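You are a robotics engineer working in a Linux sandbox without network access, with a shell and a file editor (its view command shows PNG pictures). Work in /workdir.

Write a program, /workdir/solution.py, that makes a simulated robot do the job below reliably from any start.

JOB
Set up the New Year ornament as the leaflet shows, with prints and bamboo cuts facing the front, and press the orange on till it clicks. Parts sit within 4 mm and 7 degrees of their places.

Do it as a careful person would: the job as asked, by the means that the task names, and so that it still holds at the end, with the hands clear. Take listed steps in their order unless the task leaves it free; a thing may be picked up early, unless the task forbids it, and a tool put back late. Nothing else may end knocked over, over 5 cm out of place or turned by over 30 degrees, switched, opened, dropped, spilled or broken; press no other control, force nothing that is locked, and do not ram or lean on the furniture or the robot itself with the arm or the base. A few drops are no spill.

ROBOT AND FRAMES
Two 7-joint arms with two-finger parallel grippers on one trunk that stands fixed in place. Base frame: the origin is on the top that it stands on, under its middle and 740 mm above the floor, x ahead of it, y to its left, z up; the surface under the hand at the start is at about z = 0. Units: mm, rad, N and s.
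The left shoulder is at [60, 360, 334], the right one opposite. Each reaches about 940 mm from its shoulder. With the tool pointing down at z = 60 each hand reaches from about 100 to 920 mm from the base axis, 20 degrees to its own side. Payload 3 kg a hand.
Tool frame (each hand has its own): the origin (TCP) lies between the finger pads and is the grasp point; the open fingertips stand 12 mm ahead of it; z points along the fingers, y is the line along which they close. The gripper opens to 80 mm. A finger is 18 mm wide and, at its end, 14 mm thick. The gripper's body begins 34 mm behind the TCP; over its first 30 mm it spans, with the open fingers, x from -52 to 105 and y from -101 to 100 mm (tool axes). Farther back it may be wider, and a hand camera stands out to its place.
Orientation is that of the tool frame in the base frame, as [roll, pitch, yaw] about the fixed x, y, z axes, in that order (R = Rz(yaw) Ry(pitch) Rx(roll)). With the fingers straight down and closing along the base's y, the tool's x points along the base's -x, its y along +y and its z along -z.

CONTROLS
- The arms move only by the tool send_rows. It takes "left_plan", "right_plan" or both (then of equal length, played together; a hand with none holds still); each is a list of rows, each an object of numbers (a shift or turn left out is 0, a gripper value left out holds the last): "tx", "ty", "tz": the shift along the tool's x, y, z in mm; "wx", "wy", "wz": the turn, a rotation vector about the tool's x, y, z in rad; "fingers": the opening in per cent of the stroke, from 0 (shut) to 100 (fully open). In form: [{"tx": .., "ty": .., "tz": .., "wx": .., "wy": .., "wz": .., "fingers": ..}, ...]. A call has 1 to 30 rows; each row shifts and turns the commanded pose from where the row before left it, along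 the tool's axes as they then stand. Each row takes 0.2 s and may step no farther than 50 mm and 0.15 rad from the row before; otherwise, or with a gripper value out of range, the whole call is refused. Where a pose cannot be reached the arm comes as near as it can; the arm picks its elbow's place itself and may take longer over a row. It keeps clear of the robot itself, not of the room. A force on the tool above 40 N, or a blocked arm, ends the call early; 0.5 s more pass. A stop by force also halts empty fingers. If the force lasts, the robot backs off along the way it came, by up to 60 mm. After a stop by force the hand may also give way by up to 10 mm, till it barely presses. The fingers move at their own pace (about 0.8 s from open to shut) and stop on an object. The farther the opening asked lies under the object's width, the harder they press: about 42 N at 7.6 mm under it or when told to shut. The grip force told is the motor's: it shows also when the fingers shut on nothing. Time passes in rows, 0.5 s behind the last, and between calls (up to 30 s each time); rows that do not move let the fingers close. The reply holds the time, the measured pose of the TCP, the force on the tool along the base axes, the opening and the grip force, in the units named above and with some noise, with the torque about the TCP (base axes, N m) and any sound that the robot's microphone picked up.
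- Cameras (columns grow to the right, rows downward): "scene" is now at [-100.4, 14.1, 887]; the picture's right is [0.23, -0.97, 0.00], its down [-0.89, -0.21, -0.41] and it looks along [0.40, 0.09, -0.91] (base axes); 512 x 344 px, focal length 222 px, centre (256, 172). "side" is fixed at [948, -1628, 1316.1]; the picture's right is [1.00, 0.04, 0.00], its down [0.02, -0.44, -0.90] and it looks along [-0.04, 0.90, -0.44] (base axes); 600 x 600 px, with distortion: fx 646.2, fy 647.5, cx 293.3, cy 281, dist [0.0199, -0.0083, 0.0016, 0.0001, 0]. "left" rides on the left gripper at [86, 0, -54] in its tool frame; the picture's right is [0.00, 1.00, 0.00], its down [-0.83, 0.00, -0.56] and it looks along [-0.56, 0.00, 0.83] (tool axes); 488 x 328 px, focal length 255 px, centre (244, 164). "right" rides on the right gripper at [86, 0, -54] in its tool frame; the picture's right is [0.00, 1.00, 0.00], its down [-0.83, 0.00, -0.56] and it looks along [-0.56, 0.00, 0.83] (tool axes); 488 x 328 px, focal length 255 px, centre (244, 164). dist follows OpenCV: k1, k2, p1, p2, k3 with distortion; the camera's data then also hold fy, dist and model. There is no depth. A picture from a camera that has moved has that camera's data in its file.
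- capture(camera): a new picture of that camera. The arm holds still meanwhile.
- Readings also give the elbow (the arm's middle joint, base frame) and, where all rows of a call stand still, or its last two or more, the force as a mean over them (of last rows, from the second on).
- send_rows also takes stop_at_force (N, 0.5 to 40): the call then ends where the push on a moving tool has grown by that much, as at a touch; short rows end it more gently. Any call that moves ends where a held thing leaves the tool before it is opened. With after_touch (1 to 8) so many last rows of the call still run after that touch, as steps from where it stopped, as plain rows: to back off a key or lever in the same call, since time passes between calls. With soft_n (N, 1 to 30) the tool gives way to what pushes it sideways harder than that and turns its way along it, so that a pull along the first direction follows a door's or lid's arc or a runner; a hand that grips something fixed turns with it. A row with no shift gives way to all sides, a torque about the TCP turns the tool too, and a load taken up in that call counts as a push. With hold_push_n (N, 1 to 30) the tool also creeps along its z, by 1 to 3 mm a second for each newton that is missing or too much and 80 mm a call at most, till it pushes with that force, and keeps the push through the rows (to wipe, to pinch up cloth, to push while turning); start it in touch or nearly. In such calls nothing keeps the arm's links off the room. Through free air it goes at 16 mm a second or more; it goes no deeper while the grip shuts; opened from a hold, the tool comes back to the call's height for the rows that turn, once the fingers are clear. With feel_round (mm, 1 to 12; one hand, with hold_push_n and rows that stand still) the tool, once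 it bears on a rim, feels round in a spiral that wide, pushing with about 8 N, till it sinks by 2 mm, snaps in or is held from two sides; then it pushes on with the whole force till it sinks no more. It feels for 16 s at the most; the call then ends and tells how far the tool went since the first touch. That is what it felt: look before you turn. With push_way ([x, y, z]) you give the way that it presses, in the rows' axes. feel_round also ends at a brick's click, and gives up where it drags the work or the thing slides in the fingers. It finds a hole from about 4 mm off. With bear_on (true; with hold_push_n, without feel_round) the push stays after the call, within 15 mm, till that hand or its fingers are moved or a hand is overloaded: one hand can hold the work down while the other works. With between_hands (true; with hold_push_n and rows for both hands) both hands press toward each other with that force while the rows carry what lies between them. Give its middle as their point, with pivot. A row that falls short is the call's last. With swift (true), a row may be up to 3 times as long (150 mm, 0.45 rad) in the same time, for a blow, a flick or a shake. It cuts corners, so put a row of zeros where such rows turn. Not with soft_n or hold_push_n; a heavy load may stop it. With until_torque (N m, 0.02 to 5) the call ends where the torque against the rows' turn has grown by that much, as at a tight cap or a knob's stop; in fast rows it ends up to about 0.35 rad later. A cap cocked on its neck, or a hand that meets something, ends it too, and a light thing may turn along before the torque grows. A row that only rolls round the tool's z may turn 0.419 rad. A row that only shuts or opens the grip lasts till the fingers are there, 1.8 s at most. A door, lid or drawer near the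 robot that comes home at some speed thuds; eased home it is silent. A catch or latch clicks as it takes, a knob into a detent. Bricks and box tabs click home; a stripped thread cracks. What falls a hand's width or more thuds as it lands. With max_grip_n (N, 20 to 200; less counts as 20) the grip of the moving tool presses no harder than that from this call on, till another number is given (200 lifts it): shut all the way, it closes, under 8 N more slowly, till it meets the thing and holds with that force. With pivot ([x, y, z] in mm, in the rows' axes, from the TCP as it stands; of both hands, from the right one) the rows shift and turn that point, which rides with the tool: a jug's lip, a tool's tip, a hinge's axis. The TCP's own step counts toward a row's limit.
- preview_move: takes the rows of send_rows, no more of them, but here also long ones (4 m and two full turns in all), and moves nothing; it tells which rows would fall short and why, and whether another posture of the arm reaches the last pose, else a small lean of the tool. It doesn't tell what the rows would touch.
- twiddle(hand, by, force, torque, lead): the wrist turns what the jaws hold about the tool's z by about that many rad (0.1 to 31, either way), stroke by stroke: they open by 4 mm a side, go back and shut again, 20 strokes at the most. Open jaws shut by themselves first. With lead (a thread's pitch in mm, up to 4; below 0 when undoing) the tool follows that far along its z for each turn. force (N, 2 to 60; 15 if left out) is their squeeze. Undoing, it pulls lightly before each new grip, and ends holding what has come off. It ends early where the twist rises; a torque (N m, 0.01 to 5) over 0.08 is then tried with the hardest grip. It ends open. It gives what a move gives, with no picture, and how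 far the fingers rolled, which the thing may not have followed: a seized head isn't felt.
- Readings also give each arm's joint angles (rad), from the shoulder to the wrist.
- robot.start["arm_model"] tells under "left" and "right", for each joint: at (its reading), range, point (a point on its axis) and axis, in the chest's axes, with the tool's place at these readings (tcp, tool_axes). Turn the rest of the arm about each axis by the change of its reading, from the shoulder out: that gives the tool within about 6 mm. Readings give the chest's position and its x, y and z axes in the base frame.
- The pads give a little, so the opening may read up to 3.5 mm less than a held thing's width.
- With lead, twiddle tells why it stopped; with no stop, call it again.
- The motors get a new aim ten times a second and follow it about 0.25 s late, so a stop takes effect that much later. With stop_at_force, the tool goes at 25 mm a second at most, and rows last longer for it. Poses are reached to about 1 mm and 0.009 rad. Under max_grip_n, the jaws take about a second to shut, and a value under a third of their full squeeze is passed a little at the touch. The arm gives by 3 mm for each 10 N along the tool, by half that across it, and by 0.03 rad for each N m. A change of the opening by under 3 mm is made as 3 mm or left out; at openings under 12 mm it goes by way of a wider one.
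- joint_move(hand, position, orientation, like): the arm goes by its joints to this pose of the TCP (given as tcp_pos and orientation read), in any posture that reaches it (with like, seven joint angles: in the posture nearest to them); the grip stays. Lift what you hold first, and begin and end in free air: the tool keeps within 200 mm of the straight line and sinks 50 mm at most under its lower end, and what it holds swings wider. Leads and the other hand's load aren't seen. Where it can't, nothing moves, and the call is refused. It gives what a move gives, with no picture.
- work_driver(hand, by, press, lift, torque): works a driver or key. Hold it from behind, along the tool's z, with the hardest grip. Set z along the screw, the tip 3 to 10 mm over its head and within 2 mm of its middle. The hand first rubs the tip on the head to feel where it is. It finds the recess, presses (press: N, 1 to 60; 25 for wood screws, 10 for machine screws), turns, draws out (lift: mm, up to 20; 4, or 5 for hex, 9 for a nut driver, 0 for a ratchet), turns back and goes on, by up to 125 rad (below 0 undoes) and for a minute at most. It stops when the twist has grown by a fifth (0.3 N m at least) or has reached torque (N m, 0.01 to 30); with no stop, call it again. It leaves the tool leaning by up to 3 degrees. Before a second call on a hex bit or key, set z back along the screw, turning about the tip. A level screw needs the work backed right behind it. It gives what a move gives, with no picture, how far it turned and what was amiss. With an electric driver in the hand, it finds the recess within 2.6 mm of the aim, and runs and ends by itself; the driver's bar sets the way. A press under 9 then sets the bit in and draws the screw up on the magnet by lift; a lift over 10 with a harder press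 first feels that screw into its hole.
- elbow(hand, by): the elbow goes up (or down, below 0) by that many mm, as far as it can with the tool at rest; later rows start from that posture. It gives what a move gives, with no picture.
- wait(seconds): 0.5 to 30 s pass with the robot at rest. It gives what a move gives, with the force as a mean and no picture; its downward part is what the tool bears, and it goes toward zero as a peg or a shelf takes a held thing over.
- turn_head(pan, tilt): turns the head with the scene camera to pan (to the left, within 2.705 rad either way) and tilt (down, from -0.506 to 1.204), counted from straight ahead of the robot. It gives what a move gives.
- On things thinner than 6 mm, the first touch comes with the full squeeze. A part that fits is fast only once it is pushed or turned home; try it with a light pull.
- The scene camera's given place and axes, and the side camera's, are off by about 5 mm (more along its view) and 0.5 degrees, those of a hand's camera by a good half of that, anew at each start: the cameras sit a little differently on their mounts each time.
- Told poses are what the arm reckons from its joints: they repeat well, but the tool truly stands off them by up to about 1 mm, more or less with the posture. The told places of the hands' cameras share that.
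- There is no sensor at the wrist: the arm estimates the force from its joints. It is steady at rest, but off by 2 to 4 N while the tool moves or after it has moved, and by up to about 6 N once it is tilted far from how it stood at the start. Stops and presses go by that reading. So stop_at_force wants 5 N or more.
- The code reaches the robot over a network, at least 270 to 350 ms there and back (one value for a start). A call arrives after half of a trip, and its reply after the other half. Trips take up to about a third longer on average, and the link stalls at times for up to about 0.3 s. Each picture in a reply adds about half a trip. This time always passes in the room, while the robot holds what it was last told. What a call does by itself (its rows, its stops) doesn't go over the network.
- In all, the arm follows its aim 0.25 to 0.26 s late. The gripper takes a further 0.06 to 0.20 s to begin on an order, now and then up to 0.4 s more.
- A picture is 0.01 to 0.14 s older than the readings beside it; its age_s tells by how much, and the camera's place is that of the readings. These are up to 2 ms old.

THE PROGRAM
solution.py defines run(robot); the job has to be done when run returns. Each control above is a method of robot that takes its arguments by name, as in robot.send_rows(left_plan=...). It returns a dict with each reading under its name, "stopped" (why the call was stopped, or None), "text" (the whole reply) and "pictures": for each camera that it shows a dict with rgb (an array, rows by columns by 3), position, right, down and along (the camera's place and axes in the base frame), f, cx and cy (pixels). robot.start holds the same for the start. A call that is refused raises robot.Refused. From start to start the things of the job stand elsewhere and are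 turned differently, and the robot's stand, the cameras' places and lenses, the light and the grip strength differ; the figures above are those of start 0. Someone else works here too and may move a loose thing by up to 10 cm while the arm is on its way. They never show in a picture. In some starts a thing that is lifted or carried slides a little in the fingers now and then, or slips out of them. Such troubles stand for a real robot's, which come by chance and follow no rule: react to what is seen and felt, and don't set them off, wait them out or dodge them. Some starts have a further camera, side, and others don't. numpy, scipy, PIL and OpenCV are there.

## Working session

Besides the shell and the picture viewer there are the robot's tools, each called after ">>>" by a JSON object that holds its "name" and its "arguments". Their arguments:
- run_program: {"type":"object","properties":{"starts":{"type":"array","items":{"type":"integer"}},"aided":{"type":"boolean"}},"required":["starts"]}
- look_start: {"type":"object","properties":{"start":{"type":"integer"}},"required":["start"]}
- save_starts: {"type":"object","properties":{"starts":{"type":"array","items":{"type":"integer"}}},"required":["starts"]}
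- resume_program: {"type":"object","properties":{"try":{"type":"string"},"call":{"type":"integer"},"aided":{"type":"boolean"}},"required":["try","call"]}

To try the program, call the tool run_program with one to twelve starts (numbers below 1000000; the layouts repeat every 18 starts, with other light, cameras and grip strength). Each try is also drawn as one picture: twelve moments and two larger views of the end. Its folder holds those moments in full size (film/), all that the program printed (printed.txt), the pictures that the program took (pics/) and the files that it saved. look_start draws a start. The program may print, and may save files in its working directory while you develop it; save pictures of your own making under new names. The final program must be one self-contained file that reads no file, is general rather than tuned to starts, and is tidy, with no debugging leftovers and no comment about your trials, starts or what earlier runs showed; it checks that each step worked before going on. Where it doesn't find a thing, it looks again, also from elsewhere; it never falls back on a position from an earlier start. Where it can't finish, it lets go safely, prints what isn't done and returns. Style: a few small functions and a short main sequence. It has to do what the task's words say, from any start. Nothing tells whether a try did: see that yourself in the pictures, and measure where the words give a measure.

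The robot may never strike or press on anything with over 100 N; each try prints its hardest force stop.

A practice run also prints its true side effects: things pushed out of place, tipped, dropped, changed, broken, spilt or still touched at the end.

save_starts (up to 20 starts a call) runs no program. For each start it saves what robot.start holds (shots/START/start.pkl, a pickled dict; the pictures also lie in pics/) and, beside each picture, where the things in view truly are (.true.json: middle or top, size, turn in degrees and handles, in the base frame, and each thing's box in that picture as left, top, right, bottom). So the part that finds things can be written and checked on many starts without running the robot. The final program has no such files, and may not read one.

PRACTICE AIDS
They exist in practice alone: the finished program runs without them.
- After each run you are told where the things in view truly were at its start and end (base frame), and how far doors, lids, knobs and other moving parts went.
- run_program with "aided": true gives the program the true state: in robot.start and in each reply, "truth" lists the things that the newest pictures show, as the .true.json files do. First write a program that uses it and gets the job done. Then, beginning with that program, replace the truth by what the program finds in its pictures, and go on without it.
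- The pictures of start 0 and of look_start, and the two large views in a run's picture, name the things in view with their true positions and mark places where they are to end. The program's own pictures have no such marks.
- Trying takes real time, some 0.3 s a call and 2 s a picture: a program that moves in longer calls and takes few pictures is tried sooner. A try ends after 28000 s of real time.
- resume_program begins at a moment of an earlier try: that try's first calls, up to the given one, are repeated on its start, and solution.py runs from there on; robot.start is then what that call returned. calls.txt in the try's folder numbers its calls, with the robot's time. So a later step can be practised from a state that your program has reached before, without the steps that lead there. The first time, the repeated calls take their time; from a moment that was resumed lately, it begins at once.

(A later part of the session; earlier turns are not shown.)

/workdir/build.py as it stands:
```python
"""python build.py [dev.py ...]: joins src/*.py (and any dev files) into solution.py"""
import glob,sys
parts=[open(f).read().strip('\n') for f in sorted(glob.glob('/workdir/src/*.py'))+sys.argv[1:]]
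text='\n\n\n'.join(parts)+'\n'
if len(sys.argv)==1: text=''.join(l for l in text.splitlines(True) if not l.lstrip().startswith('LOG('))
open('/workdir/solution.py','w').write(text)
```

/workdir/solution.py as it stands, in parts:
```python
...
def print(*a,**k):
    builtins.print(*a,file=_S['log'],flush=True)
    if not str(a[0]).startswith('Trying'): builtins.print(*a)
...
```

```bash
cd /workdir && cat src/f_motion* src/i_job* src/j_main*
```

```text
# ---------------------------------------------------------------- moving

FREE_AIR = 90  # the arms travel above this, over any loose part wherever it may be
ABOVE_ALL = 280  # and above this while the tall things are not yet found
MARGIN = 18
GRIP, TOUCH, BUMP = 25, 7, 12  # N
PARKED = np.array([-1.5, -0.4, 0, 1.9, 0, 1.5, -0.8])
JOINT_WEIGHTS = np.array([1, 1, 0.8, 1, 0.6, 0.6, 0.3])
MAST = [drum(58, 0, 60), block(96, 32, 0, 110, flat(-20)), drum(40, 0, 680, pose((-10, 0, 100), (0, -0.19, 0))),
        drum(110, 740, 980, flat(-120))]


class Arm(Linkage):
    """An arm's readings, its camera, and what it holds."""

    def __init__(self, start, side):
        super().__init__(start, side)
        self.side, self.slip, self.load, self.span = side, Node(), None, 0
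        self.refused, self.balked = collections.deque(maxlen=6), collections.deque(maxlen=6)  # postures
        self.note(start)
        picture = start['pictures'][side]
        axes = Rotation.from_matrix(np.transpose([picture[k] for k in ('right', 'down', 'along')])).as_matrix()
        self.mount = Node(inv(self.tool) @ frame(axes, picture['position']))
        self.aim, self.gain = self.tool, np.ones(3, np.float32)
        base = flat(*self.points[0, :2])
        self.base = [drum(104, 0, 180, base), drum(85, 0, 280, base), block(110, 110, 0, 80, base @ flat(-70), 60)]

    def note(self, reply):
        """Takes up the readings. `tool` is where the joints put the tool, `stance` where the pictures do."""
        def read(name):
            return np.array(reply[f'{self.side}_{name}'])
        self.tool = frame(Rotation.from_euler('xyz', read('orientation')).as_matrix(), read('tcp_pos'))
        self.q, self.width, self.force = read('joint angles'), float(read('gripper_width')), read('wrist_force')
        self.stance = self.slip.parent = Node(self.tool)

    def reckoned(self, tool):
        """The reading at which the tool will truly have this pose, going by the last fit."""
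        return self.tool @ inv(self.stance.T) @ tool

    def nearest(self, Q):
        """Of each fan of postures, the one that is most like the present one."""
        best = np.nan_to_num(norm(Q - self.q), nan=np.inf).argmin(-1)
        return np.take_along_axis(Q, best[..., None, None], -2)[..., 0, :]

    def dazzled(self):
        """Whether its camera is so bright that pale things no longer show."""
        return self.gain.max() > 1.45

    def balking(self, q):
        """The dislike for postures with the wrist beside the arm's own base, or where the arm has not got before."""
        def wrist(q):
            return self.forward(q)[1][..., 13, :2]
        return (np.exp(np.minimum(240 - norm(wrist(q) - self.points[0, :2]), 60) / 20)
                + sum(8 * np.exp(-(norm(wrist(q) - wrist(p)) / 60) ** 2) for p in [*self.balked, *self.refused]))

    def rough_hand(self):
        return np.vstack([ROUGH_HAND, carried(self.load.T, bulk(self.load))]) if self.load else ROUGH_HAND

    def rough_balls(self, q):
        tool, links = self.forward(q)
        return np.concatenate([links, carried(tool, self.rough_hand())], -2)


def bulk(thing):
    """A few balls that cover a thing."""
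    return balls(8, np.unique((np.vstack([thing.shape.corners, thing.shape.dots[:40]]) / 12).round(), axis=0) * 12)


class Cell:
    """The robot and the things known to stand around it."""

    def __init__(self, robot):
        self.robot, self.things, self.board, self.holder, self.leaflet = robot, [], None, None, None
        self.floor, self.heard, self.clock = ABOVE_ALL, '', robot.start['clock']
        self.table = ConvexHull(grid((-40, 800), (-740, 740))).equations
        self.arms = [Arm(robot.start, side) for side in ('left', 'right')]
        self.body = MAST + self.arms[0].base + self.arms[1].base  # with the berth that the robot gives itself

    def other(self, arm):
        return self.arms[arm is self.arms[0]]

    def call(self, control, **arguments):
        """Uses a control, and notices when a held thing has slipped out. Gives why it was stopped, if it was."""
        try:
            reply = getattr(self.robot, control)(**arguments)
        except self.robot.Refused as refusal:
            raise NoWay(f'{control} was refused: {refusal}') from None
        self.heard, self.clock = self.heard + str(reply.get('heard', '')), reply['clock']
        for arm in self.arms:
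            arm.note(reply)
        for arm in self.arms:
            if arm.load and arm.width < 0.35 * arm.span:
                self.lose_load(arm)
            if arm.load and 'left the tool' in str(reply['stopped']):
                self.grip(arm, 0)  # it may still hang in the fingers
        return reply['stopped']

    def lose_load(self, arm):
        thing, arm.load = arm.load, None
        thing.attach(None, flat(*arm.tool[:2, 3]))
        self.grip(arm, arm.width + 14)
        for each in self.arms:
            each.aim = each.tool
        raise Lost(thing)

    def blocks(self, without=()):
        left_out = [*without, *(arm.load for arm in self.arms)]
        return [b for thing in self.things if thing not in left_out for b in thing.blocks()]

    def shoot(self, *arms):
        """Pictures from these hands, once they have come to rest."""
        self.call('wait', seconds=0.5)
        spheres = [part for a in self.arms
                   for part in (a.forward(a.q)[1], carried(a.tool, HAND_BODY), finger_balls(a.tool, a.width))]
        spheres += [balls(80, np.linspace(a.points[0] * [1, 1, 0], a.points[0], 5)) for a in self.arms]
        spheres = np.vstack([*spheres, balls(60, [[0, 0, 20], [0, 0, 90]])])
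        pictures = [self.robot.capture(camera=arm.side)['pictures'][arm.side] for arm in arms]
        shots = [Shot(arm, picture, spheres, self.table) for arm, picture in zip(arms, pictures)]
        for shot in shots:
            shot.balance()
        return shots

    def slide(self, arm, tool, step=40, **options):
        """Moves the tool in a straight line. Gives why it was stopped, if it was."""
        start, way = arm.aim, twist(inv(arm.aim) @ tool).reshape(2, 3)
        count, rows = int(max(norm(way) / (step, 0.1))) + 1, []
        for k in range(1, count + 1):
            row = twist(inv(arm.aim) @ start @ pose(*way * k / count))
            row = np.r_[row[:3].round(1), row[3:].round(3)]
            arm.aim = arm.aim @ pose(row[:3], row[3:])
            rows.append(dict(zip(('tx', 'ty', 'tz', 'wx', 'wy', 'wz'), row.tolist())))
        for k in range(0, count, 30):
            if stopped := self.call('send_rows', **{f'{arm.side}_plan': rows[k:k + 30]}, **options):
                arm.aim = start @ pose(*way * (apply(inv(start), arm.tool[:3, 3]) @ way[0]) / (way[0] @ way[0] + 1e-3))
                break
        if (apart(arm.aim, arm.tool) > (2.5, 0.03)).any():
            arm.aim = arm.tool
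        return stopped

    def reach(self, arm, tool, step=40, suspect=None, **options):
        """Slides to a pose that nothing should keep the hand from. If something does, the suspect is looked for."""
        for _ in range(2):
            if stopped := self.slide(arm, tool, step, **options):
                break
            if (apart(tool, arm.tool) < (2.5, 0.03)).all():
                return
        if stopped and 'blocked' not in stopped:
            raise Lost(suspect) if suspect else Trouble(f'the {arm.side} hand was {stopped}')
        arm.balked.append(arm.q)
        raise NoWay(f'the {arm.side} hand fell short')

    def grip(self, arm, opening, **options):
        self.call('send_rows', **{f'{arm.side}_plan': [{'fingers': min(opening / 0.8, 100)}]}, **options)

    def room(self, arm, q, others=None):
        """How much more than the margins each posture keeps from everything; below 0 it is too near."""
        spheres, other = arm.rough_balls(q), self.other(arm)
        others = other.rough_balls(other.q) if others is None else others
        return np.minimum.reduce([clearance(spheres[..., 5:, :], self.blocks(), self.floor) - MARGIN,
                                  self.robot_room(spheres, others), *[150 * norm(q - p) - 30 for p in arm.refused]])

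    def robot_room(self, spheres, others):
        """How far an arm's balls keep from the robot's body, the other arm's balls and the arm's own links."""
        return np.minimum.reduce([clearance(spheres[..., 5:, :], self.body, -np.inf), gap(spheres, others) - 24,
                                  gap(spheres[..., :5, :], spheres[..., 12:, :]) - 26,
                                  gap(spheres[..., 5:10, :], spheres[..., 16:, :]) - 8])

    def straying(self, arm, q):
        """How far each posture takes the load from where it is best carried: low, and over the table's open part."""
        if not arm.load:
            return 0 * q[..., 0]
        spot = apply(arm.forward(q)[0] @ arm.load.T, arm.load.shape.middle)
        under = balls(40, spot * [1, 1, 0] + 30 * Z)[:, None]
        return np.maximum.reduce([spot[:, 2] - 270, (spot[:, :2] @ self.table[:, :2].T + self.table[:, 2]).max(1) + 90,
                                  -clearance(under, self.leaflet.blocks() + self.body, -np.inf, 0)])

    def advance(self, arm, a, b, stray):
        """How far the straight way from posture a to b is clear. From a tight spot it only must not get tighter."""
        along = np.linspace(a, b, int(norm((b - a) * JOINT_WEIGHTS) / 0.035) + 2)
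        room = self.room(arm, along)
        blocked = np.flatnonzero((room < min(room[0] - 0.5, -3)) | (self.straying(arm, along) > stray))
        return along[max(blocked[0] - 4, 0)] if len(blocked) else b

    def route(self, arm, goal):
        """Postures from here to the goal, with a clear straight way between each two.

        Ways grow from both ends till they meet. The longer that takes, the farther the load may stray."""
        trees, target, least = ([[arm.q]], [[goal]]), goal, self.straying(arm, np.array([arm.q, goal])).max()
        for turn in range(900):
            stray = least + 15 + turn ** 2 / 300
            for tree in trees[::(-1) ** turn]:
                way = tree[norm((np.array([way[-1] for way in tree]) - target) * JOINT_WEIGHTS).argmin()]
                end = self.advance(arm, way[-1], target, stray)
                tree.append(way + [end])
                met, target = end is target, end
            if met:
                return self.shorten(arm, trees[0][-1] + trees[1][-1][-2::-1], stray)
            target = tree[DICE.integers(len(tree))][-1] + DICE.normal(0, min(0.1 + turn / 60, 0.6), 7)
            target = np.clip(target, arm.low + 0.15, arm.high - 0.15)
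        raise NoWay(f'the {arm.side} arm has no clear way')

    def shorten(self, arm, way, stray):
        """Leaves out the postures that a way can do without."""
        for k in range(len(way) - 1, 0, -1):
            if k == 1 or self.advance(arm, way[0], way[k], stray) is way[k]:
                return way[:1] + self.shorten(arm, way[k:], stray)
        return way

    def hop(self, arm, q, halvings=2):
        """One move by the joints. Where the robot refuses it, it is made in halves, and at last by rows."""
        tool = arm.forward(q)[0]
        try:
            stopped = self.call('joint_move', hand=arm.side, position=tool[:3, 3].tolist(), like=q.tolist(),
                                orientation=Rotation.from_matrix(tool[:3, :3]).as_euler('xyz').tolist())
        except NoWay:
            if halvings:
                self.hop(arm, (arm.q + q) / 2, halvings - 1)
                return self.hop(arm, q, halvings - 1)
            stopped = self.slide(arm, tool)
            if not stopped and abs((arm.q - q) * JOINT_WEIGHTS).max() > 0.25:
                arm.refused.append(q)
                raise
        arm.aim = arm.tool if stopped or (apart(tool, arm.tool) > (2.5, 0.03)).any() else tool
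        if stopped:
            raise Trouble(f'the {arm.side} arm was {stopped}')

    def travel(self, arm, goal):
        """Takes the arm through free air to these joint angles, in short moves."""
        if abs(goal - arm.q).max() < 0.03:
            return
        way = self.route(arm, goal)
        for a, b in zip(way, way[1:]):
            for q in np.linspace(a, b, int(abs((b - a) * JOINT_WEIGHTS).max() / 0.7) + 2)[1:]:
                self.hop(arm, q)

    def rise(self, arm):
        """Lifts the hand into free air, gently at first. Where the arm does not get straight up, it goes aslant."""
        height = min(headroom(self, arm.aim[None], arm.rough_hand())[0], 250)
        top = flat(z=height) @ arm.aim
        try:
            if height > 30:
                self.reach(arm, flat(z=25) @ arm.aim, step=7)
            if height > 0:
                self.reach(arm, top)
        except NoWay:
            self.reach(arm, self.beside(arm, top), step=5, stop_at_force=TOUCH)

    def beside(self, arm, tool):
        """The pose a little beside this one at which the arm has the most room and ease."""
        tools = flat(*circle(25, 16).T) @ tool
        Q = arm.nearest(arm.postures(tools))
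        worth = self.room(arm, np.nan_to_num(Q)) - 10 * arm.strain(Q)
        return tools[np.nan_to_num(worth, nan=-np.inf).argmax()]

    def park(self, arm):
        if abs(arm.q - PARKED).max() > 0.3:
            self.travel(arm, PARKED)

    def make_way(self, arm):
        """Parks the other arm. Where this one is in its way, it leaves first."""
        try:
            self.park(self.other(arm))
        except NoWay:
            self.park(arm)
            self.park(self.other(arm))

    def aim_camera(self, arms, spot, distances, tilts, dislike, subjects=(), others=None):
        """Takes one of the hands to where its camera has a free view of the spot. Gives that arm, or None."""
        heading, tilt, distance = grid(np.arange(0, 360, 20) * DEG, np.multiply(tilts, DEG), distances).T
        looking_down = frame([Y, X, -Z], np.outer(distance, Z))
        cameras = flat(*spot, heading) @ frame(spin(Y, -tilt), np.zeros(3)) @ looking_down
        towards = unit(cameras[:, :3, 3] - spot)
        sight = np.stack([balls(8, spot + towards * s) for s in np.linspace(45, min(distances) - 40, 16)], 1)
        hidden = clearance(sight, self.blocks(subjects) + MAST, -np.inf) < 0
        if others is not None:
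            hidden |= gap(sight, others[others[:, 3] > 8]) < -8
        wish, options = 4 * hidden + distance / 200 + dislike(towards), []
        for arm in arms:
            Q = arm.postures(cameras @ inv(arm.mount.T))
            cost = np.nan_to_num(arm.strain(Q) / 2 + norm((Q - arm.q) * JOINT_WEIGHTS) / 6, nan=np.inf) + wish[:, None]
            best = np.argsort(cost, 1)[:, :12:4]
            Q, cost = np.take_along_axis(Q, best[..., None], 1), np.take_along_axis(cost, best, 1)
            Q, cost = Q[cost < np.inf], cost[cost < np.inf] + 10 * arm.dazzled()
            if len(Q):
                rooms = self.room(arm, Q, self.other(arm).rough_balls(PARKED) if others is None else others)
                options += [(c + 3 * np.exp(-room / 10), arm, q) for c, q, room in zip(cost, Q, rooms) if room > 3]
< truncated lines 287-448 >
...< 0.7:
        return frame(arm.aim[:3, :3], arm.tool[:3, 3] + goal[:3, 3] - now[:3, 3])
    return arm.reckoned(goal @ inv(now) @ arm.stance.T)


def bring_watcher(cell, arm, seat):
    """Puts the other hand where it sees the part go in. Gives the arms whose cameras are of use."""
    thing, goal = seat.thing, seat.goal()
    lower = arm.rough_balls(arm.nearest(arm.postures(goal @ inv(thing.T))))
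    others = np.vstack([arm.rough_balls(arm.q), np.nan_to_num(lower)])
    own = unit((arm.tool @ arm.mount.T - arm.tool)[:3, 3] * [1, 1, 0])

    def dislike(towards):
        behind = towards @ goal[:3, 1]
        edge_on = np.exp(-(behind / 0.35) ** 2) * (thing.kind in SHEETS)
        return behind * (2 if thing.kind in (BAMBOO, BARREL, *SLOTS) else 0.5) + 3 * (towards @ own) ** 2 + 8 * edge_on
    watcher = cell.aim_camera([cell.other(arm)], goal[:3, 3] + (seat.depth + 8) * Z, (200, 240, 280, 340), (40, 50, 60),
                              dislike, seat.base.chain(), others)
    return [arm, watcher] if watcher else [arm]


def hover(cell, arm, seat):
    """Carries the part to above its place. Gives the arms that watch it, and the opening to let go with."""
    cell.make_way(arm)
    cell.travel(arm, plan_place(cell, arm, seat.goal())[0])
    shots = watch(cell, [arm], seat)
    if shifted(cell, shots, seat.base.chain()[0]):
        raise Lost(seat.base.chain()[0])
    q, opening = plan_place(cell, arm, seat.goal())
    cell.travel(arm, q)
    return bring_watcher(cell, arm, seat), opening


def line_up(cell, arms, seat, height):
    """Brings the part exactly over its place, so much above what will take it."""
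    for _ in range(3):
        cell.reach(arms[0], steer(arms[0], flat(z=seat.depth + height) @ seat.goal()), stop_at_force=BUMP)
        watch(cell, arms, seat)
        if (abs(seat.miss() - [0, seat.depth + height, 0, 0]) < np.array([1.3, 2, 1.5, 1.5]) * height / 4).all():
            return


def press(cell, arm):
    """Pushes down ever harder till it clicks. Gives whether it did."""
    for push in (20, 30, 30):
        if 'snap' not in cell.heard and 'click' not in cell.heard:
            cell.call('send_rows', **{f'{arm.side}_plan': [{}] * 12}, hold_push_n=push, max_grip_n=1.4 * push,
                      push_way=(-arm.tool[2, :3]).tolist())
            arm.aim = arm.tool
            LOG('pressed %s %s z %.1f' % (arm.force, cell.heard, arm.tool[2, 3]), cell, None, None)
    return 'snap' in cell.heard or 'click' in cell.heard


def insert(cell, arms, seat):
    """Lets the part sink into its place. Where it meets a rim, it is lifted and tried again a little aside.

    A part that hangs askew in the fingers sinks the last bit only once it is let go, so later tries ask for less."""
    arm = arms[0]
    line_up(cell, arms, seat, 20)
    for attempt, nudge in enumerate(NUDGES):
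        line_up(cell, arms, seat, 4)
        tool, cell.heard = steer(arm, seat.goal() @ flat(*nudge, 0.5)), ''
        cell.reach(arm, flat(z=seat.depth + 2.5) @ tool)
        cell.slide(arm, tool, step=1.3, stop_at_force=TOUCH)
        LOG('inserted %s' % arm.force, cell, seat.thing, [])
        watch(cell, arms, seat)
        if seat.thing.kind is not FRUIT and seat.taken(min(2.5 + 4 * attempt, 0.6 * seat.depth)):
            return
        if seat.thing.kind is FRUIT and seat.miss()[1] < 4.5 and press(cell, arm):
            return seat.thing.attach(arm.slip, seat.goal())
        cell.reach(arm, flat(z=max(seat.depth + 4 - seat.miss()[1], 3)) @ arm.aim, step=5)
    raise Trouble(f'the {seat.thing.name} does not go into its place')


def verify(cell, arms, seat):
    """Checks that a part stays in its place once it is let go. Only the barrel's front tells how it is turned."""
    shots, thing = cell.shoot(*arms), seat.thing
    sure = measure(cell, shots, thing) > 0.5
    if sure and thing.kind is BARREL:
        if shots := from_front(shots, thing) or from_front(front_view(cell, thing), thing):
            sure = measure(cell, shots, thing) > 0.5 and settle(shots, thing, cell.things) > 0.5
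    LOG('verify', cell, thing, shots, seat)
    if not (sure and seat.taken()):
        raise Lost(thing)
    seat.accept()


def put(cell, arm, seat):
    """Sets the held part in its place and lets go."""
    arms, opening = hover(cell, arm, seat)
    insert(cell, arms, seat)
    seat.thing.attach(seat.base)
    arm.load = None
    cell.grip(arm, opening)
    cell.rise(arm)
    verify(cell, arms, seat)


def set_down(cell, arm, T):
    """Lowers the held part onto the table, lets go, and looks where it has come to rest."""
    thing = arm.load
    cell.make_way(arm)
    q, opening = plan_place(cell, arm, T)
    cell.travel(arm, q)
    LOG('set down at %s tilt %.0f' % (T[:3, 3], np.arccos(T[2, 2]) / DEG), cell, thing, [])
    cell.reach(arm, flat(z=24) @ T @ inv(thing.T), stop_at_force=BUMP)
    cell.slide(arm, flat(z=-2) @ T @ inv(thing.T), step=1.3, stop_at_force=TOUCH)
    thing.attach(None)
    arm.load, thing.lost = None, True
    cell.grip(arm, opening)
    cell.rise(arm)
    find_again(cell, thing)
# ---------------------------------------------------------------- the job

PATIENCE = 1500  # s for one step


def leaflet_steps(things):
    """The seats, in the order of the leaflet."""
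    def the(kind, number=0):
        return [thing for thing in things if thing.kind is kind][number]
    board = the(BOARD)
    return [Seat(the(FOOT), board, flat(0, 0, 14), 7), Seat(the(SCREEN), board, flat(0, 70, 14), 18),
            Seat(the(TRAY), the(FOOT), flat(0, 0, 36.7), 7.5),
            Seat(the(LARGE), the(TRAY), flat(0, -5, 11), 11), Seat(the(FAN), the(TRAY), flat(0, 38, 11), 18),
            Seat(the(SMALL), the(LARGE), flat(0, 0, 25.7), 8),
            Seat(the(FRUIT), the(SMALL), flat(0, 0, 21.2), 8),
            Seat(the(TUB), board, flat(-100, 18, 14), 8), Seat(the(TUB, 1), board, flat(100, 18, 14), 8),
            Seat(the(BAMBOO), the(TUB), flat(0, 0, 5), 29), Seat(the(BAMBOO, 1), the(TUB, 1), flat(0, 0, 5), 29),
            Seat(the(BARREL), board, flat(80, -50, 14), 8), Seat(the(PLAQUE), board, flat(-80, -52, 14), 12)]


def loose_parts(cell):
    """The parts that stand on the bare table."""
    return [thing for thing in cell.things if not thing.parent and thing.kind not in (BOARD, HOLDER, LEAFLET)]


def slot_seat(cell, thing):
    return Seat(thing, cell.holder, SLOTS[thing.kind], 20)


def lay_down(cell, arm):
    """Sets the held part on a free spot, as upright as the hand can. What cannot stand goes back in its slot."""
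    thing, spots = arm.load, free_spots(cell)
    if thing.kind in SHEETS:
        return put(cell, arm, slot_seat(cell, thing))
    pitch, drop = grid(range(-60, 61, 5), (0, 9, 18)).T
    rests = flat(z=drop) @ thing.kind.resting(spin(Y, pitch * DEG) @ (DOWN @ thing.T)[:3, :3])
    tilt = np.arccos(np.clip(rests[:, 2, 2], -1, 1)) / DEG
    for rest, poses in itertools.product(rests[np.argsort(tilt + drop * 20 / (20 + tilt))], spots):
        costs = [ways_to_place(cell, arm, T[None]).cost.min() + DICE.uniform(0, 2) for T in poses @ rest]
        if min(costs) < np.inf:
            return set_down(cell, arm, poses[np.argmin(costs)] @ rest)
    raise NoWay(f'there is no free spot for the {thing.name}')


def persist(cell, step, *arguments, tries=14):
    """Does a step. After a mishap the hands rise, lost things are looked for, and it is tried in another way."""
    deadline = cell.clock + PATIENCE
    for attempt in range(tries):
        try:
            for arm in cell.arms:
                arm.whim = DICE.normal(0, min(attempt, 3) / 4, 7) * [0.3, 1, 0.3, 1, 1, 1, 1]
                if attempt:
                    cell.rise(arm)
            for thing in cell.things:
                if thing.lost:
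                    find_again(cell, thing)
            return step(cell, *arguments)
        except Trouble as trouble:
            LOG('TROUBLE %s' % trouble, cell, None, None)
            if attempt == tries - 1 or cell.clock > deadline:
                raise
            print(f'Trying again, as {trouble}.')


def move(cell, pick, seat):
    take(cell, pick)
    put(cell, pick.arm, seat)


def set_aside(cell, thing):
    """Stands a loose part on a free spot. Where the hands have no room for it, it is pushed out or a neighbour goes."""
    if (pick := Pick(cell, thing)).cost < np.inf:
        take(cell, pick)
        lay_down(cell, pick.arm)
    elif ways := list(shoves(cell, thing)):
        shove(cell, thing, *min(ways, key=FIRST)[1:])
    else:
        clear_around(cell, thing.world(), thing)


def restand(cell, thing, pick):
    """Stands a part where it can be taken in a way that also suits its seat."""
    spot = stopover(cell, thing, pick.taking, pick.leaving)
    LOG('aside to %s' % spot[:2, 3], cell, thing, [])
    pick = Pick(cell, thing, spot)
    take(cell, pick)
    set_down(cell, pick.arm, spot)


def clear_around(cell, T, thing):
    """Sets aside the loose part that stands nearest to a pose, save this one."""
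    near = [part for part in loose_parts(cell) if part is not thing and apart(part.T, T)[0] < 220]
    for part in sorted(near, key=lambda part: apart(part.T, T)[0] * DICE.uniform(0.8, 1.2)):
        if Pick(cell, part).cost < np.inf:
            return set_aside(cell, part)
    thing.lost = not thing.parent
    raise NoWay(f'no hand has room for the {thing.name}')


def choose(cell, seat):
    """The best pick for a seat. Of two parts that are alike, the handier becomes the seat's."""
    thing = seat.thing
    parts = [thing] if thing.parent else [part for part in loose_parts(cell) if part.kind is thing.kind]
    for part in parts:
        if part.kind in (BAMBOO, BARREL, PLAQUE) and not part.parent:
            study(cell, part)
    pick = min([Pick(cell, part, seat.goal()) for part in parts], key=lambda p: (p.cost, p.taking.cost.min()))
    thing.T, pick.thing.T, pick.thing = pick.thing.T, thing.T, thing
    return pick


def set_up(cell, seat):
    """Brings a part to its seat. Where no one grasp will do well, it or a neighbour is first stood elsewhere."""
    thing = seat.thing
    if thing.parent is seat.base and seat.taken():
        return seat.accept()
    for arm in cell.arms:
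        if arm.load is thing and seat.tries < 2:
            seat.tries += 1
            return put(cell, arm, seat)
        if arm.load:
            lay_down(cell, arm)
    seat.tries = 0
    for turn in range(1, 11):
        detour = np.inf if thing.kind in SLOTS else 14 * turn
        if down := [part for part in loose_parts(cell) if not part.standing() and part.kind not in SHEETS]:
            set_aside(cell, down[0])
        elif (pick := choose(cell, seat)).cost < pick.taking.cost.min() + pick.leaving.cost.min() + detour:
            return move(cell, pick, seat)
        elif pick.leaving.cost.min() == np.inf:
            clear_around(cell, seat.goal(), thing)
        elif pick.taking.cost.min() == np.inf or thing.parent is cell.holder:
            clear_around(cell, thing.world(), thing)
        elif thing.kind in SHEETS:
            move(cell, Pick(cell, thing, slot_seat(cell, thing).goal()), slot_seat(cell, thing))
        else:
            restand(cell, thing, pick)
    raise NoWay(f'no hand has room for the {thing.name}')


def fewest_ways(cell, T):
    """How many ways the hands would have to set the most awkward part, were the board at this pose."""
    trial, fewest = copy.copy(cell), np.inf
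    trial.things = [Thing(thing.kind, T if thing is cell.board else thing.world()) for thing in cell.things]
    seats = leaflet_steps(trial.things)
    for seat in seats:
        seat.thing.attach(seat.base, seat.goal())
    while seats and fewest:
        seat = seats.pop()
        trial.things.remove(seat.thing)
        fewest = min(fewest, np.isfinite(ways_to_leave(trial, seat.thing, seat.goal(), [0]).cost).sum())
    return fewest


def board_shifts(cell):
    """Poses to which the board can be slid, the nearest first, each with the loose parts that are in the way."""
    board, share, options = cell.board, np.linspace(0, 1, 8), []
    rim = balls(4, np.linspace(BOARD_CORNERS, np.roll(BOARD_CORNERS, 1, 0), 16).reshape(-1, 3))
    for distance, heading, turn in grid((25, 44, 80, 110, 140), range(0, 360, 30), (0, -12, 12, -25, 25)):
        way = flat(*np.outer(spin(Z, heading * DEG) @ X * distance, share)) @ board.T @ flat(yaw=share * turn * DEG)
        swept = carried(way, rim)
        met = [thing for thing in cell.things if thing is not board and nears(swept, thing.blocks())]
        if set(met) <= set(loose_parts(cell)) and not nears(swept, cell.body) and on_table(cell.table, swept[-1]).all():
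            options.append((distance + abs(turn) / 2 + 20 * len(met), way[-1], met))
    return [option[1:] for option in sorted(options, key=lambda option: option[0])]


def nears(swept, blocks):
    """Whether moving balls come too near to the blocks, and nearer than they were at first."""
    room = clearance(swept, blocks, -np.inf)
    return room.min() < min(8, room[0])


def slide_board(cell, pick, T):
    """Slides the empty board by its boss."""
    arm, board = pick.arm, cell.board
    seize(cell, pick, 60)
    board.lost = True
    cell.slide(arm, T @ inv(board.T) @ arm.aim, step=6, stop_at_force=25)
    LOG('shift from %s %.0f to %s %.0f force %s' % (board.T[:2, 3], yaw_of(board.T) / DEG, T[:2, 3], yaw_of(T) / DEG, arm.force), cell, None, None)
    board.T = T
    cell.grip(arm, pick.opening)
    cell.rise(arm)


def make_room(cell):
    """Where the board stands so that the hands could hardly fill it, slides it by as little as will do."""
    most, shift = fewest_ways(cell, cell.board.T), None
    for T, met in board_shifts(cell) if most < 3 else ():
        if most < 5 and (ways := fewest_ways(cell, T)) > most and (pick := Pick(cell, cell.board, T)).cost < np.inf:
            most, shift, in_way = ways, (pick, T), met
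    if shift and in_way:
        set_aside(cell, in_way[0])
        make_room(cell)
    elif shift:
        slide_board(cell, *shift)


def withdraw(cell):
    """Empties the hands and parks them."""
    for arm in cell.arms:
        cell.rise(arm)
    for arm in cell.arms:
        if arm.load:
            lay_down(cell, arm)
    for arm in cell.arms:
        cell.make_way(arm)


def run(robot):
    cell, to_do = Cell(robot), None
    try:
        persist(cell, survey, tries=3)
        to_do = leaflet_steps(cell.things)
        persist(cell, make_room, tries=5)
        while to_do:
            persist(cell, set_up, to_do[0])
            to_do.pop(0)
    except Trouble as trouble:
        print(f'Not done, as {trouble}:', ', '.join(seat.thing.name for seat in to_do) if to_do else 'all parts')
    for thing in cell.things:
        thing.lost = False
    try:
        persist(cell, withdraw, tries=4)
    except Trouble as trouble:
        print(f'The hands are not parked, as {trouble}.')
```

>>> {"name": "resume_program", "arguments": {"try": "039_start194", "call": 534}}

```text
start 194: the program ran to its end; ended at 1096 s after 37 calls; force stops 0; side effects: none; picture: runs/042_start194/film.png
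truly, at the start (base frame, mm): lacquer board middle [357.0, -121.0, 16.0], turned 8.0 degrees; offering stand foot middle [200.0, 58.0, 22.0], turned 104.0 degrees; offering tray middle [418.0, 266.0, 15.0], turned -113.0 degrees; large mochi middle [511.0, 97.0, 17.0], turned -157.0 degrees; small mochi middle [249.0, 212.0, 15.0], turned 32.0 degrees; straw tub middle [203.0, -354.0, 17.0], turned 108.0 degrees; bamboo bundle middle [300.0, -344.0, 50.0], turned -29.0 degrees; straw tub middle [260.0, -544.0, 17.0], turned -3.0 degrees; bamboo bundle middle [275.0, -409.0, 50.0], turned -140.0 degrees; sake barrel middle [182.0, -544.0, 18.0], turned 143.0 degrees; gold screen middle [488.0, -381.0, 71.0], turned -98.0 degrees; red fan middle [436.0, -323.0, 61.0], turned -98.0 degrees; greeting plaque middle [420.0, -432.0, 41.0], turned -98.0 degrees; toy orange middle [307.0, 67.0, 12.0], turned -58.0 degrees; leaflet middle [702.0, 88.0, 133.0], turned -89.0 degrees; ornament holder middle [458.0, -377.0, 14.0], turned -98.0 degrees
truly, at the end (base frame, mm): lacquer board middle [357.0, -121.0, 16.0], turned 8.0 degrees; offering stand foot middle [357.0, -121.0, 36.0], turned 8.0 degrees; offering tray middle [358.0, -121.0, 65.0], turned 8.0 degrees; large mochi middle [359.0, -126.0, 79.0], turned 143.0 degrees; small mochi middle [359.0, -126.0, 102.0], turned 122.0 degrees; straw tub middle [455.0, -91.0, 31.0], turned 80.0 degrees; bamboo bundle middle [360.0, 121.0, 50.0], turned 141.0 degrees; straw tub middle [256.0, -117.0, 31.0], turned -89.0 degrees; bamboo bundle middle [275.0, -409.0, 50.0], turned -140.0 degrees; sake barrel middle [182.0, -544.0, 18.0], turned 143.0 degrees; gold screen middle [347.0, -52.0, 77.0], turned 8.0 degrees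; red fan middle [353.0, -84.0, 115.0], turned 8.0 degrees; greeting plaque middle [420.0, -432.0, 41.0], turned -98.0 degrees; toy orange middle [359.0, -126.0, 121.0], turned -96.0 degrees
room -1.9415054369853983 [ 0.5  1.7  1.7  1.2 -1.4  1.5 -1.3] [ 203.8 -353.3  110.6]
left hand would fall short: row 1 (row 1: the arm would meet the other arm; short by 30.0 mm and 0.0 rad; no clear posture reaches the last pose from here; it does with the tool turned by [-0.244, -0.017, 0.087] rad about the base axes)
risen [ 221.6 -335.5  151.4]
```

```bash
cd /workdir && cat runs/041_start195/log.txt | cut -c1-220 | tail -40; cat o4.txt
```

```text
room 50.0 [ 1.1  0.3 -0.   2.2  0.   0.6  0.6] [314.8 130.2 139.7]
every row is in reach
risen [314.7 130.4 140.6]
        guesses [31. 45. 68. 67. 67.] 
  1 c4 t432 large mochi watch merit 0.83 r0.35/263 miss [ 1.1 52.   2.   0. ]  slip [-0. -0. -0.  0.  0.  0.]
        guesses [151. 152. 152. 151. 152.] 
  2 c14 t456 large mochi watch merit 0.80 r0.31/245 l0.64/72 miss [ 0.5 30.2  0.8  0. ]  slip [-0.1 -0.   0.  -0.   0.  -0. ]
        guesses [129. 134. 136. 133. 134.] 
  3 c18 t464 large mochi watch merit 0.66 r0.31/252 l0.59/69 miss [ 0.5 14.5  0.2  0. ]  slip [-0.2 -0.   0.1  0.   0.  -0. ]
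    stopped: send_rows stopped in row 11 (r and): th  on the tool changed by as much as was asked; the
  4 c20 t472 large mochi inserted [1.2 0.3 2.4]  miss   
        guesses [119. 120. 121. 109. 116.] 
  5 c23 t478 large mochi watch merit 0.60 r0.39/273 l0.64/67 miss [0.7 3.8 0.4 0. ]  slip [-0.3 -0.   0.1  0.   0.   0. ]
        guesses [140. 142. 140. 142. 142.] 
  6 c28 t489 large mochi watch merit 0.64 r0.32/253 l0.61/69 miss [ 1.  14.6  0.4  0. ]  slip [-0.4 -0.   0.2  0.   0.  -0. ]
    stopped: send_rows stopped in row 11 (r and): th  on the tool changed by as much as was asked; the
  7 c30 t497 large mochi inserted [-0.8 -0.5  0.6]  miss   
        guesses [120. 120. 116. 120. 112.] 
  8 c33 t503 large mochi watch merit 0.54 r0.37/271 l0.59/68 miss [0.7 3.8 0.3 0. ]  slip [-0.4 -0.   0.2  0.   0.  -0. ]
        guesses [198.] 
  9 c39 t513 large mochi verify merit 1.02 r0.72/213 l0.94/89 miss [0.8 0.9 0.8 0. ]  
layout 14
   barrel aside to [400. 120.]
   414 moves, 56 s
layout 15
   367 moves, 37 s
```

```bash
cd /workdir && cat runs/042_start194/log.txt | cut -c1-220 | tail -30; python build.py && grep -c LOG solution.py; awk 'length>120' solution.py | wc -l; wc -l solution.py; cp solution.py old/solution_043.py; rm -rf old/src_043; cp -r src old/src_043; python -c "import solution; print('ok')"; python -m pyflakes solution.py 2>&1 | head
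```

```text
room -1.9415054369853983 [ 0.5  1.7  1.7  1.2 -1.4  1.5 -1.3] [ 203.8 -353.3  110.6]
left hand would fall short: row 1 (row 1: the arm would meet the other arm; short by 30.0 mm and 0.0 rad; no clear posture reaches the last pose from here; it does with the tool turned by [-0.244, -0.017, 0.087] rad abou
risen [ 221.6 -335.5  151.4]
        guesses [80. 82. 81. 81. 81.] 
  1 c6 t949 tub watch merit 0.87 l0.81/431 miss [  0.9 128.1   0.3   0. ]  slip [ 0.  0. -0.  0.  0.  0.]
        guesses [204. 203. 204. 204. 203.] 
  2 c13 t974 tub watch merit 1.19 l0.86/514 r0.88/121 miss [ 0.2 27.8  0.3  0. ]  slip [-0.1  0.  -0.   0.  -0.   0. ]
        guesses [194. 194. 193. 193. 194.] 
  3 c17 t983 tub watch merit 1.15 l0.87/535 r0.79/114 miss [ 0.3 12.2  0.3  0. ]  slip [-0.1  0.  -0.   0.  -0.1  0. ]
  4 c19 t990 tub inserted [1.8 0.1 1.1]  miss   
        guesses [166. 165. 165. 166. 166.] 
  5 c22 t995 tub watch merit 0.93 l0.88/479 r0.79/91 miss [0.6 0.5 0.4 0. ]  slip [-0.1  0.  -0.   0.  -0.   0. ]
        guesses [216.] 
  6 c28 t1003 tub verify merit 1.36 l0.87/341 r0.91/167 miss [0.7 0.6 0.  0. ]  
0
0
2069 solution.py
ok
python3.13: No module named pyflakes
```

```bash
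cd /workdir && pkill -f t34.py
```

```text
(no output)
```

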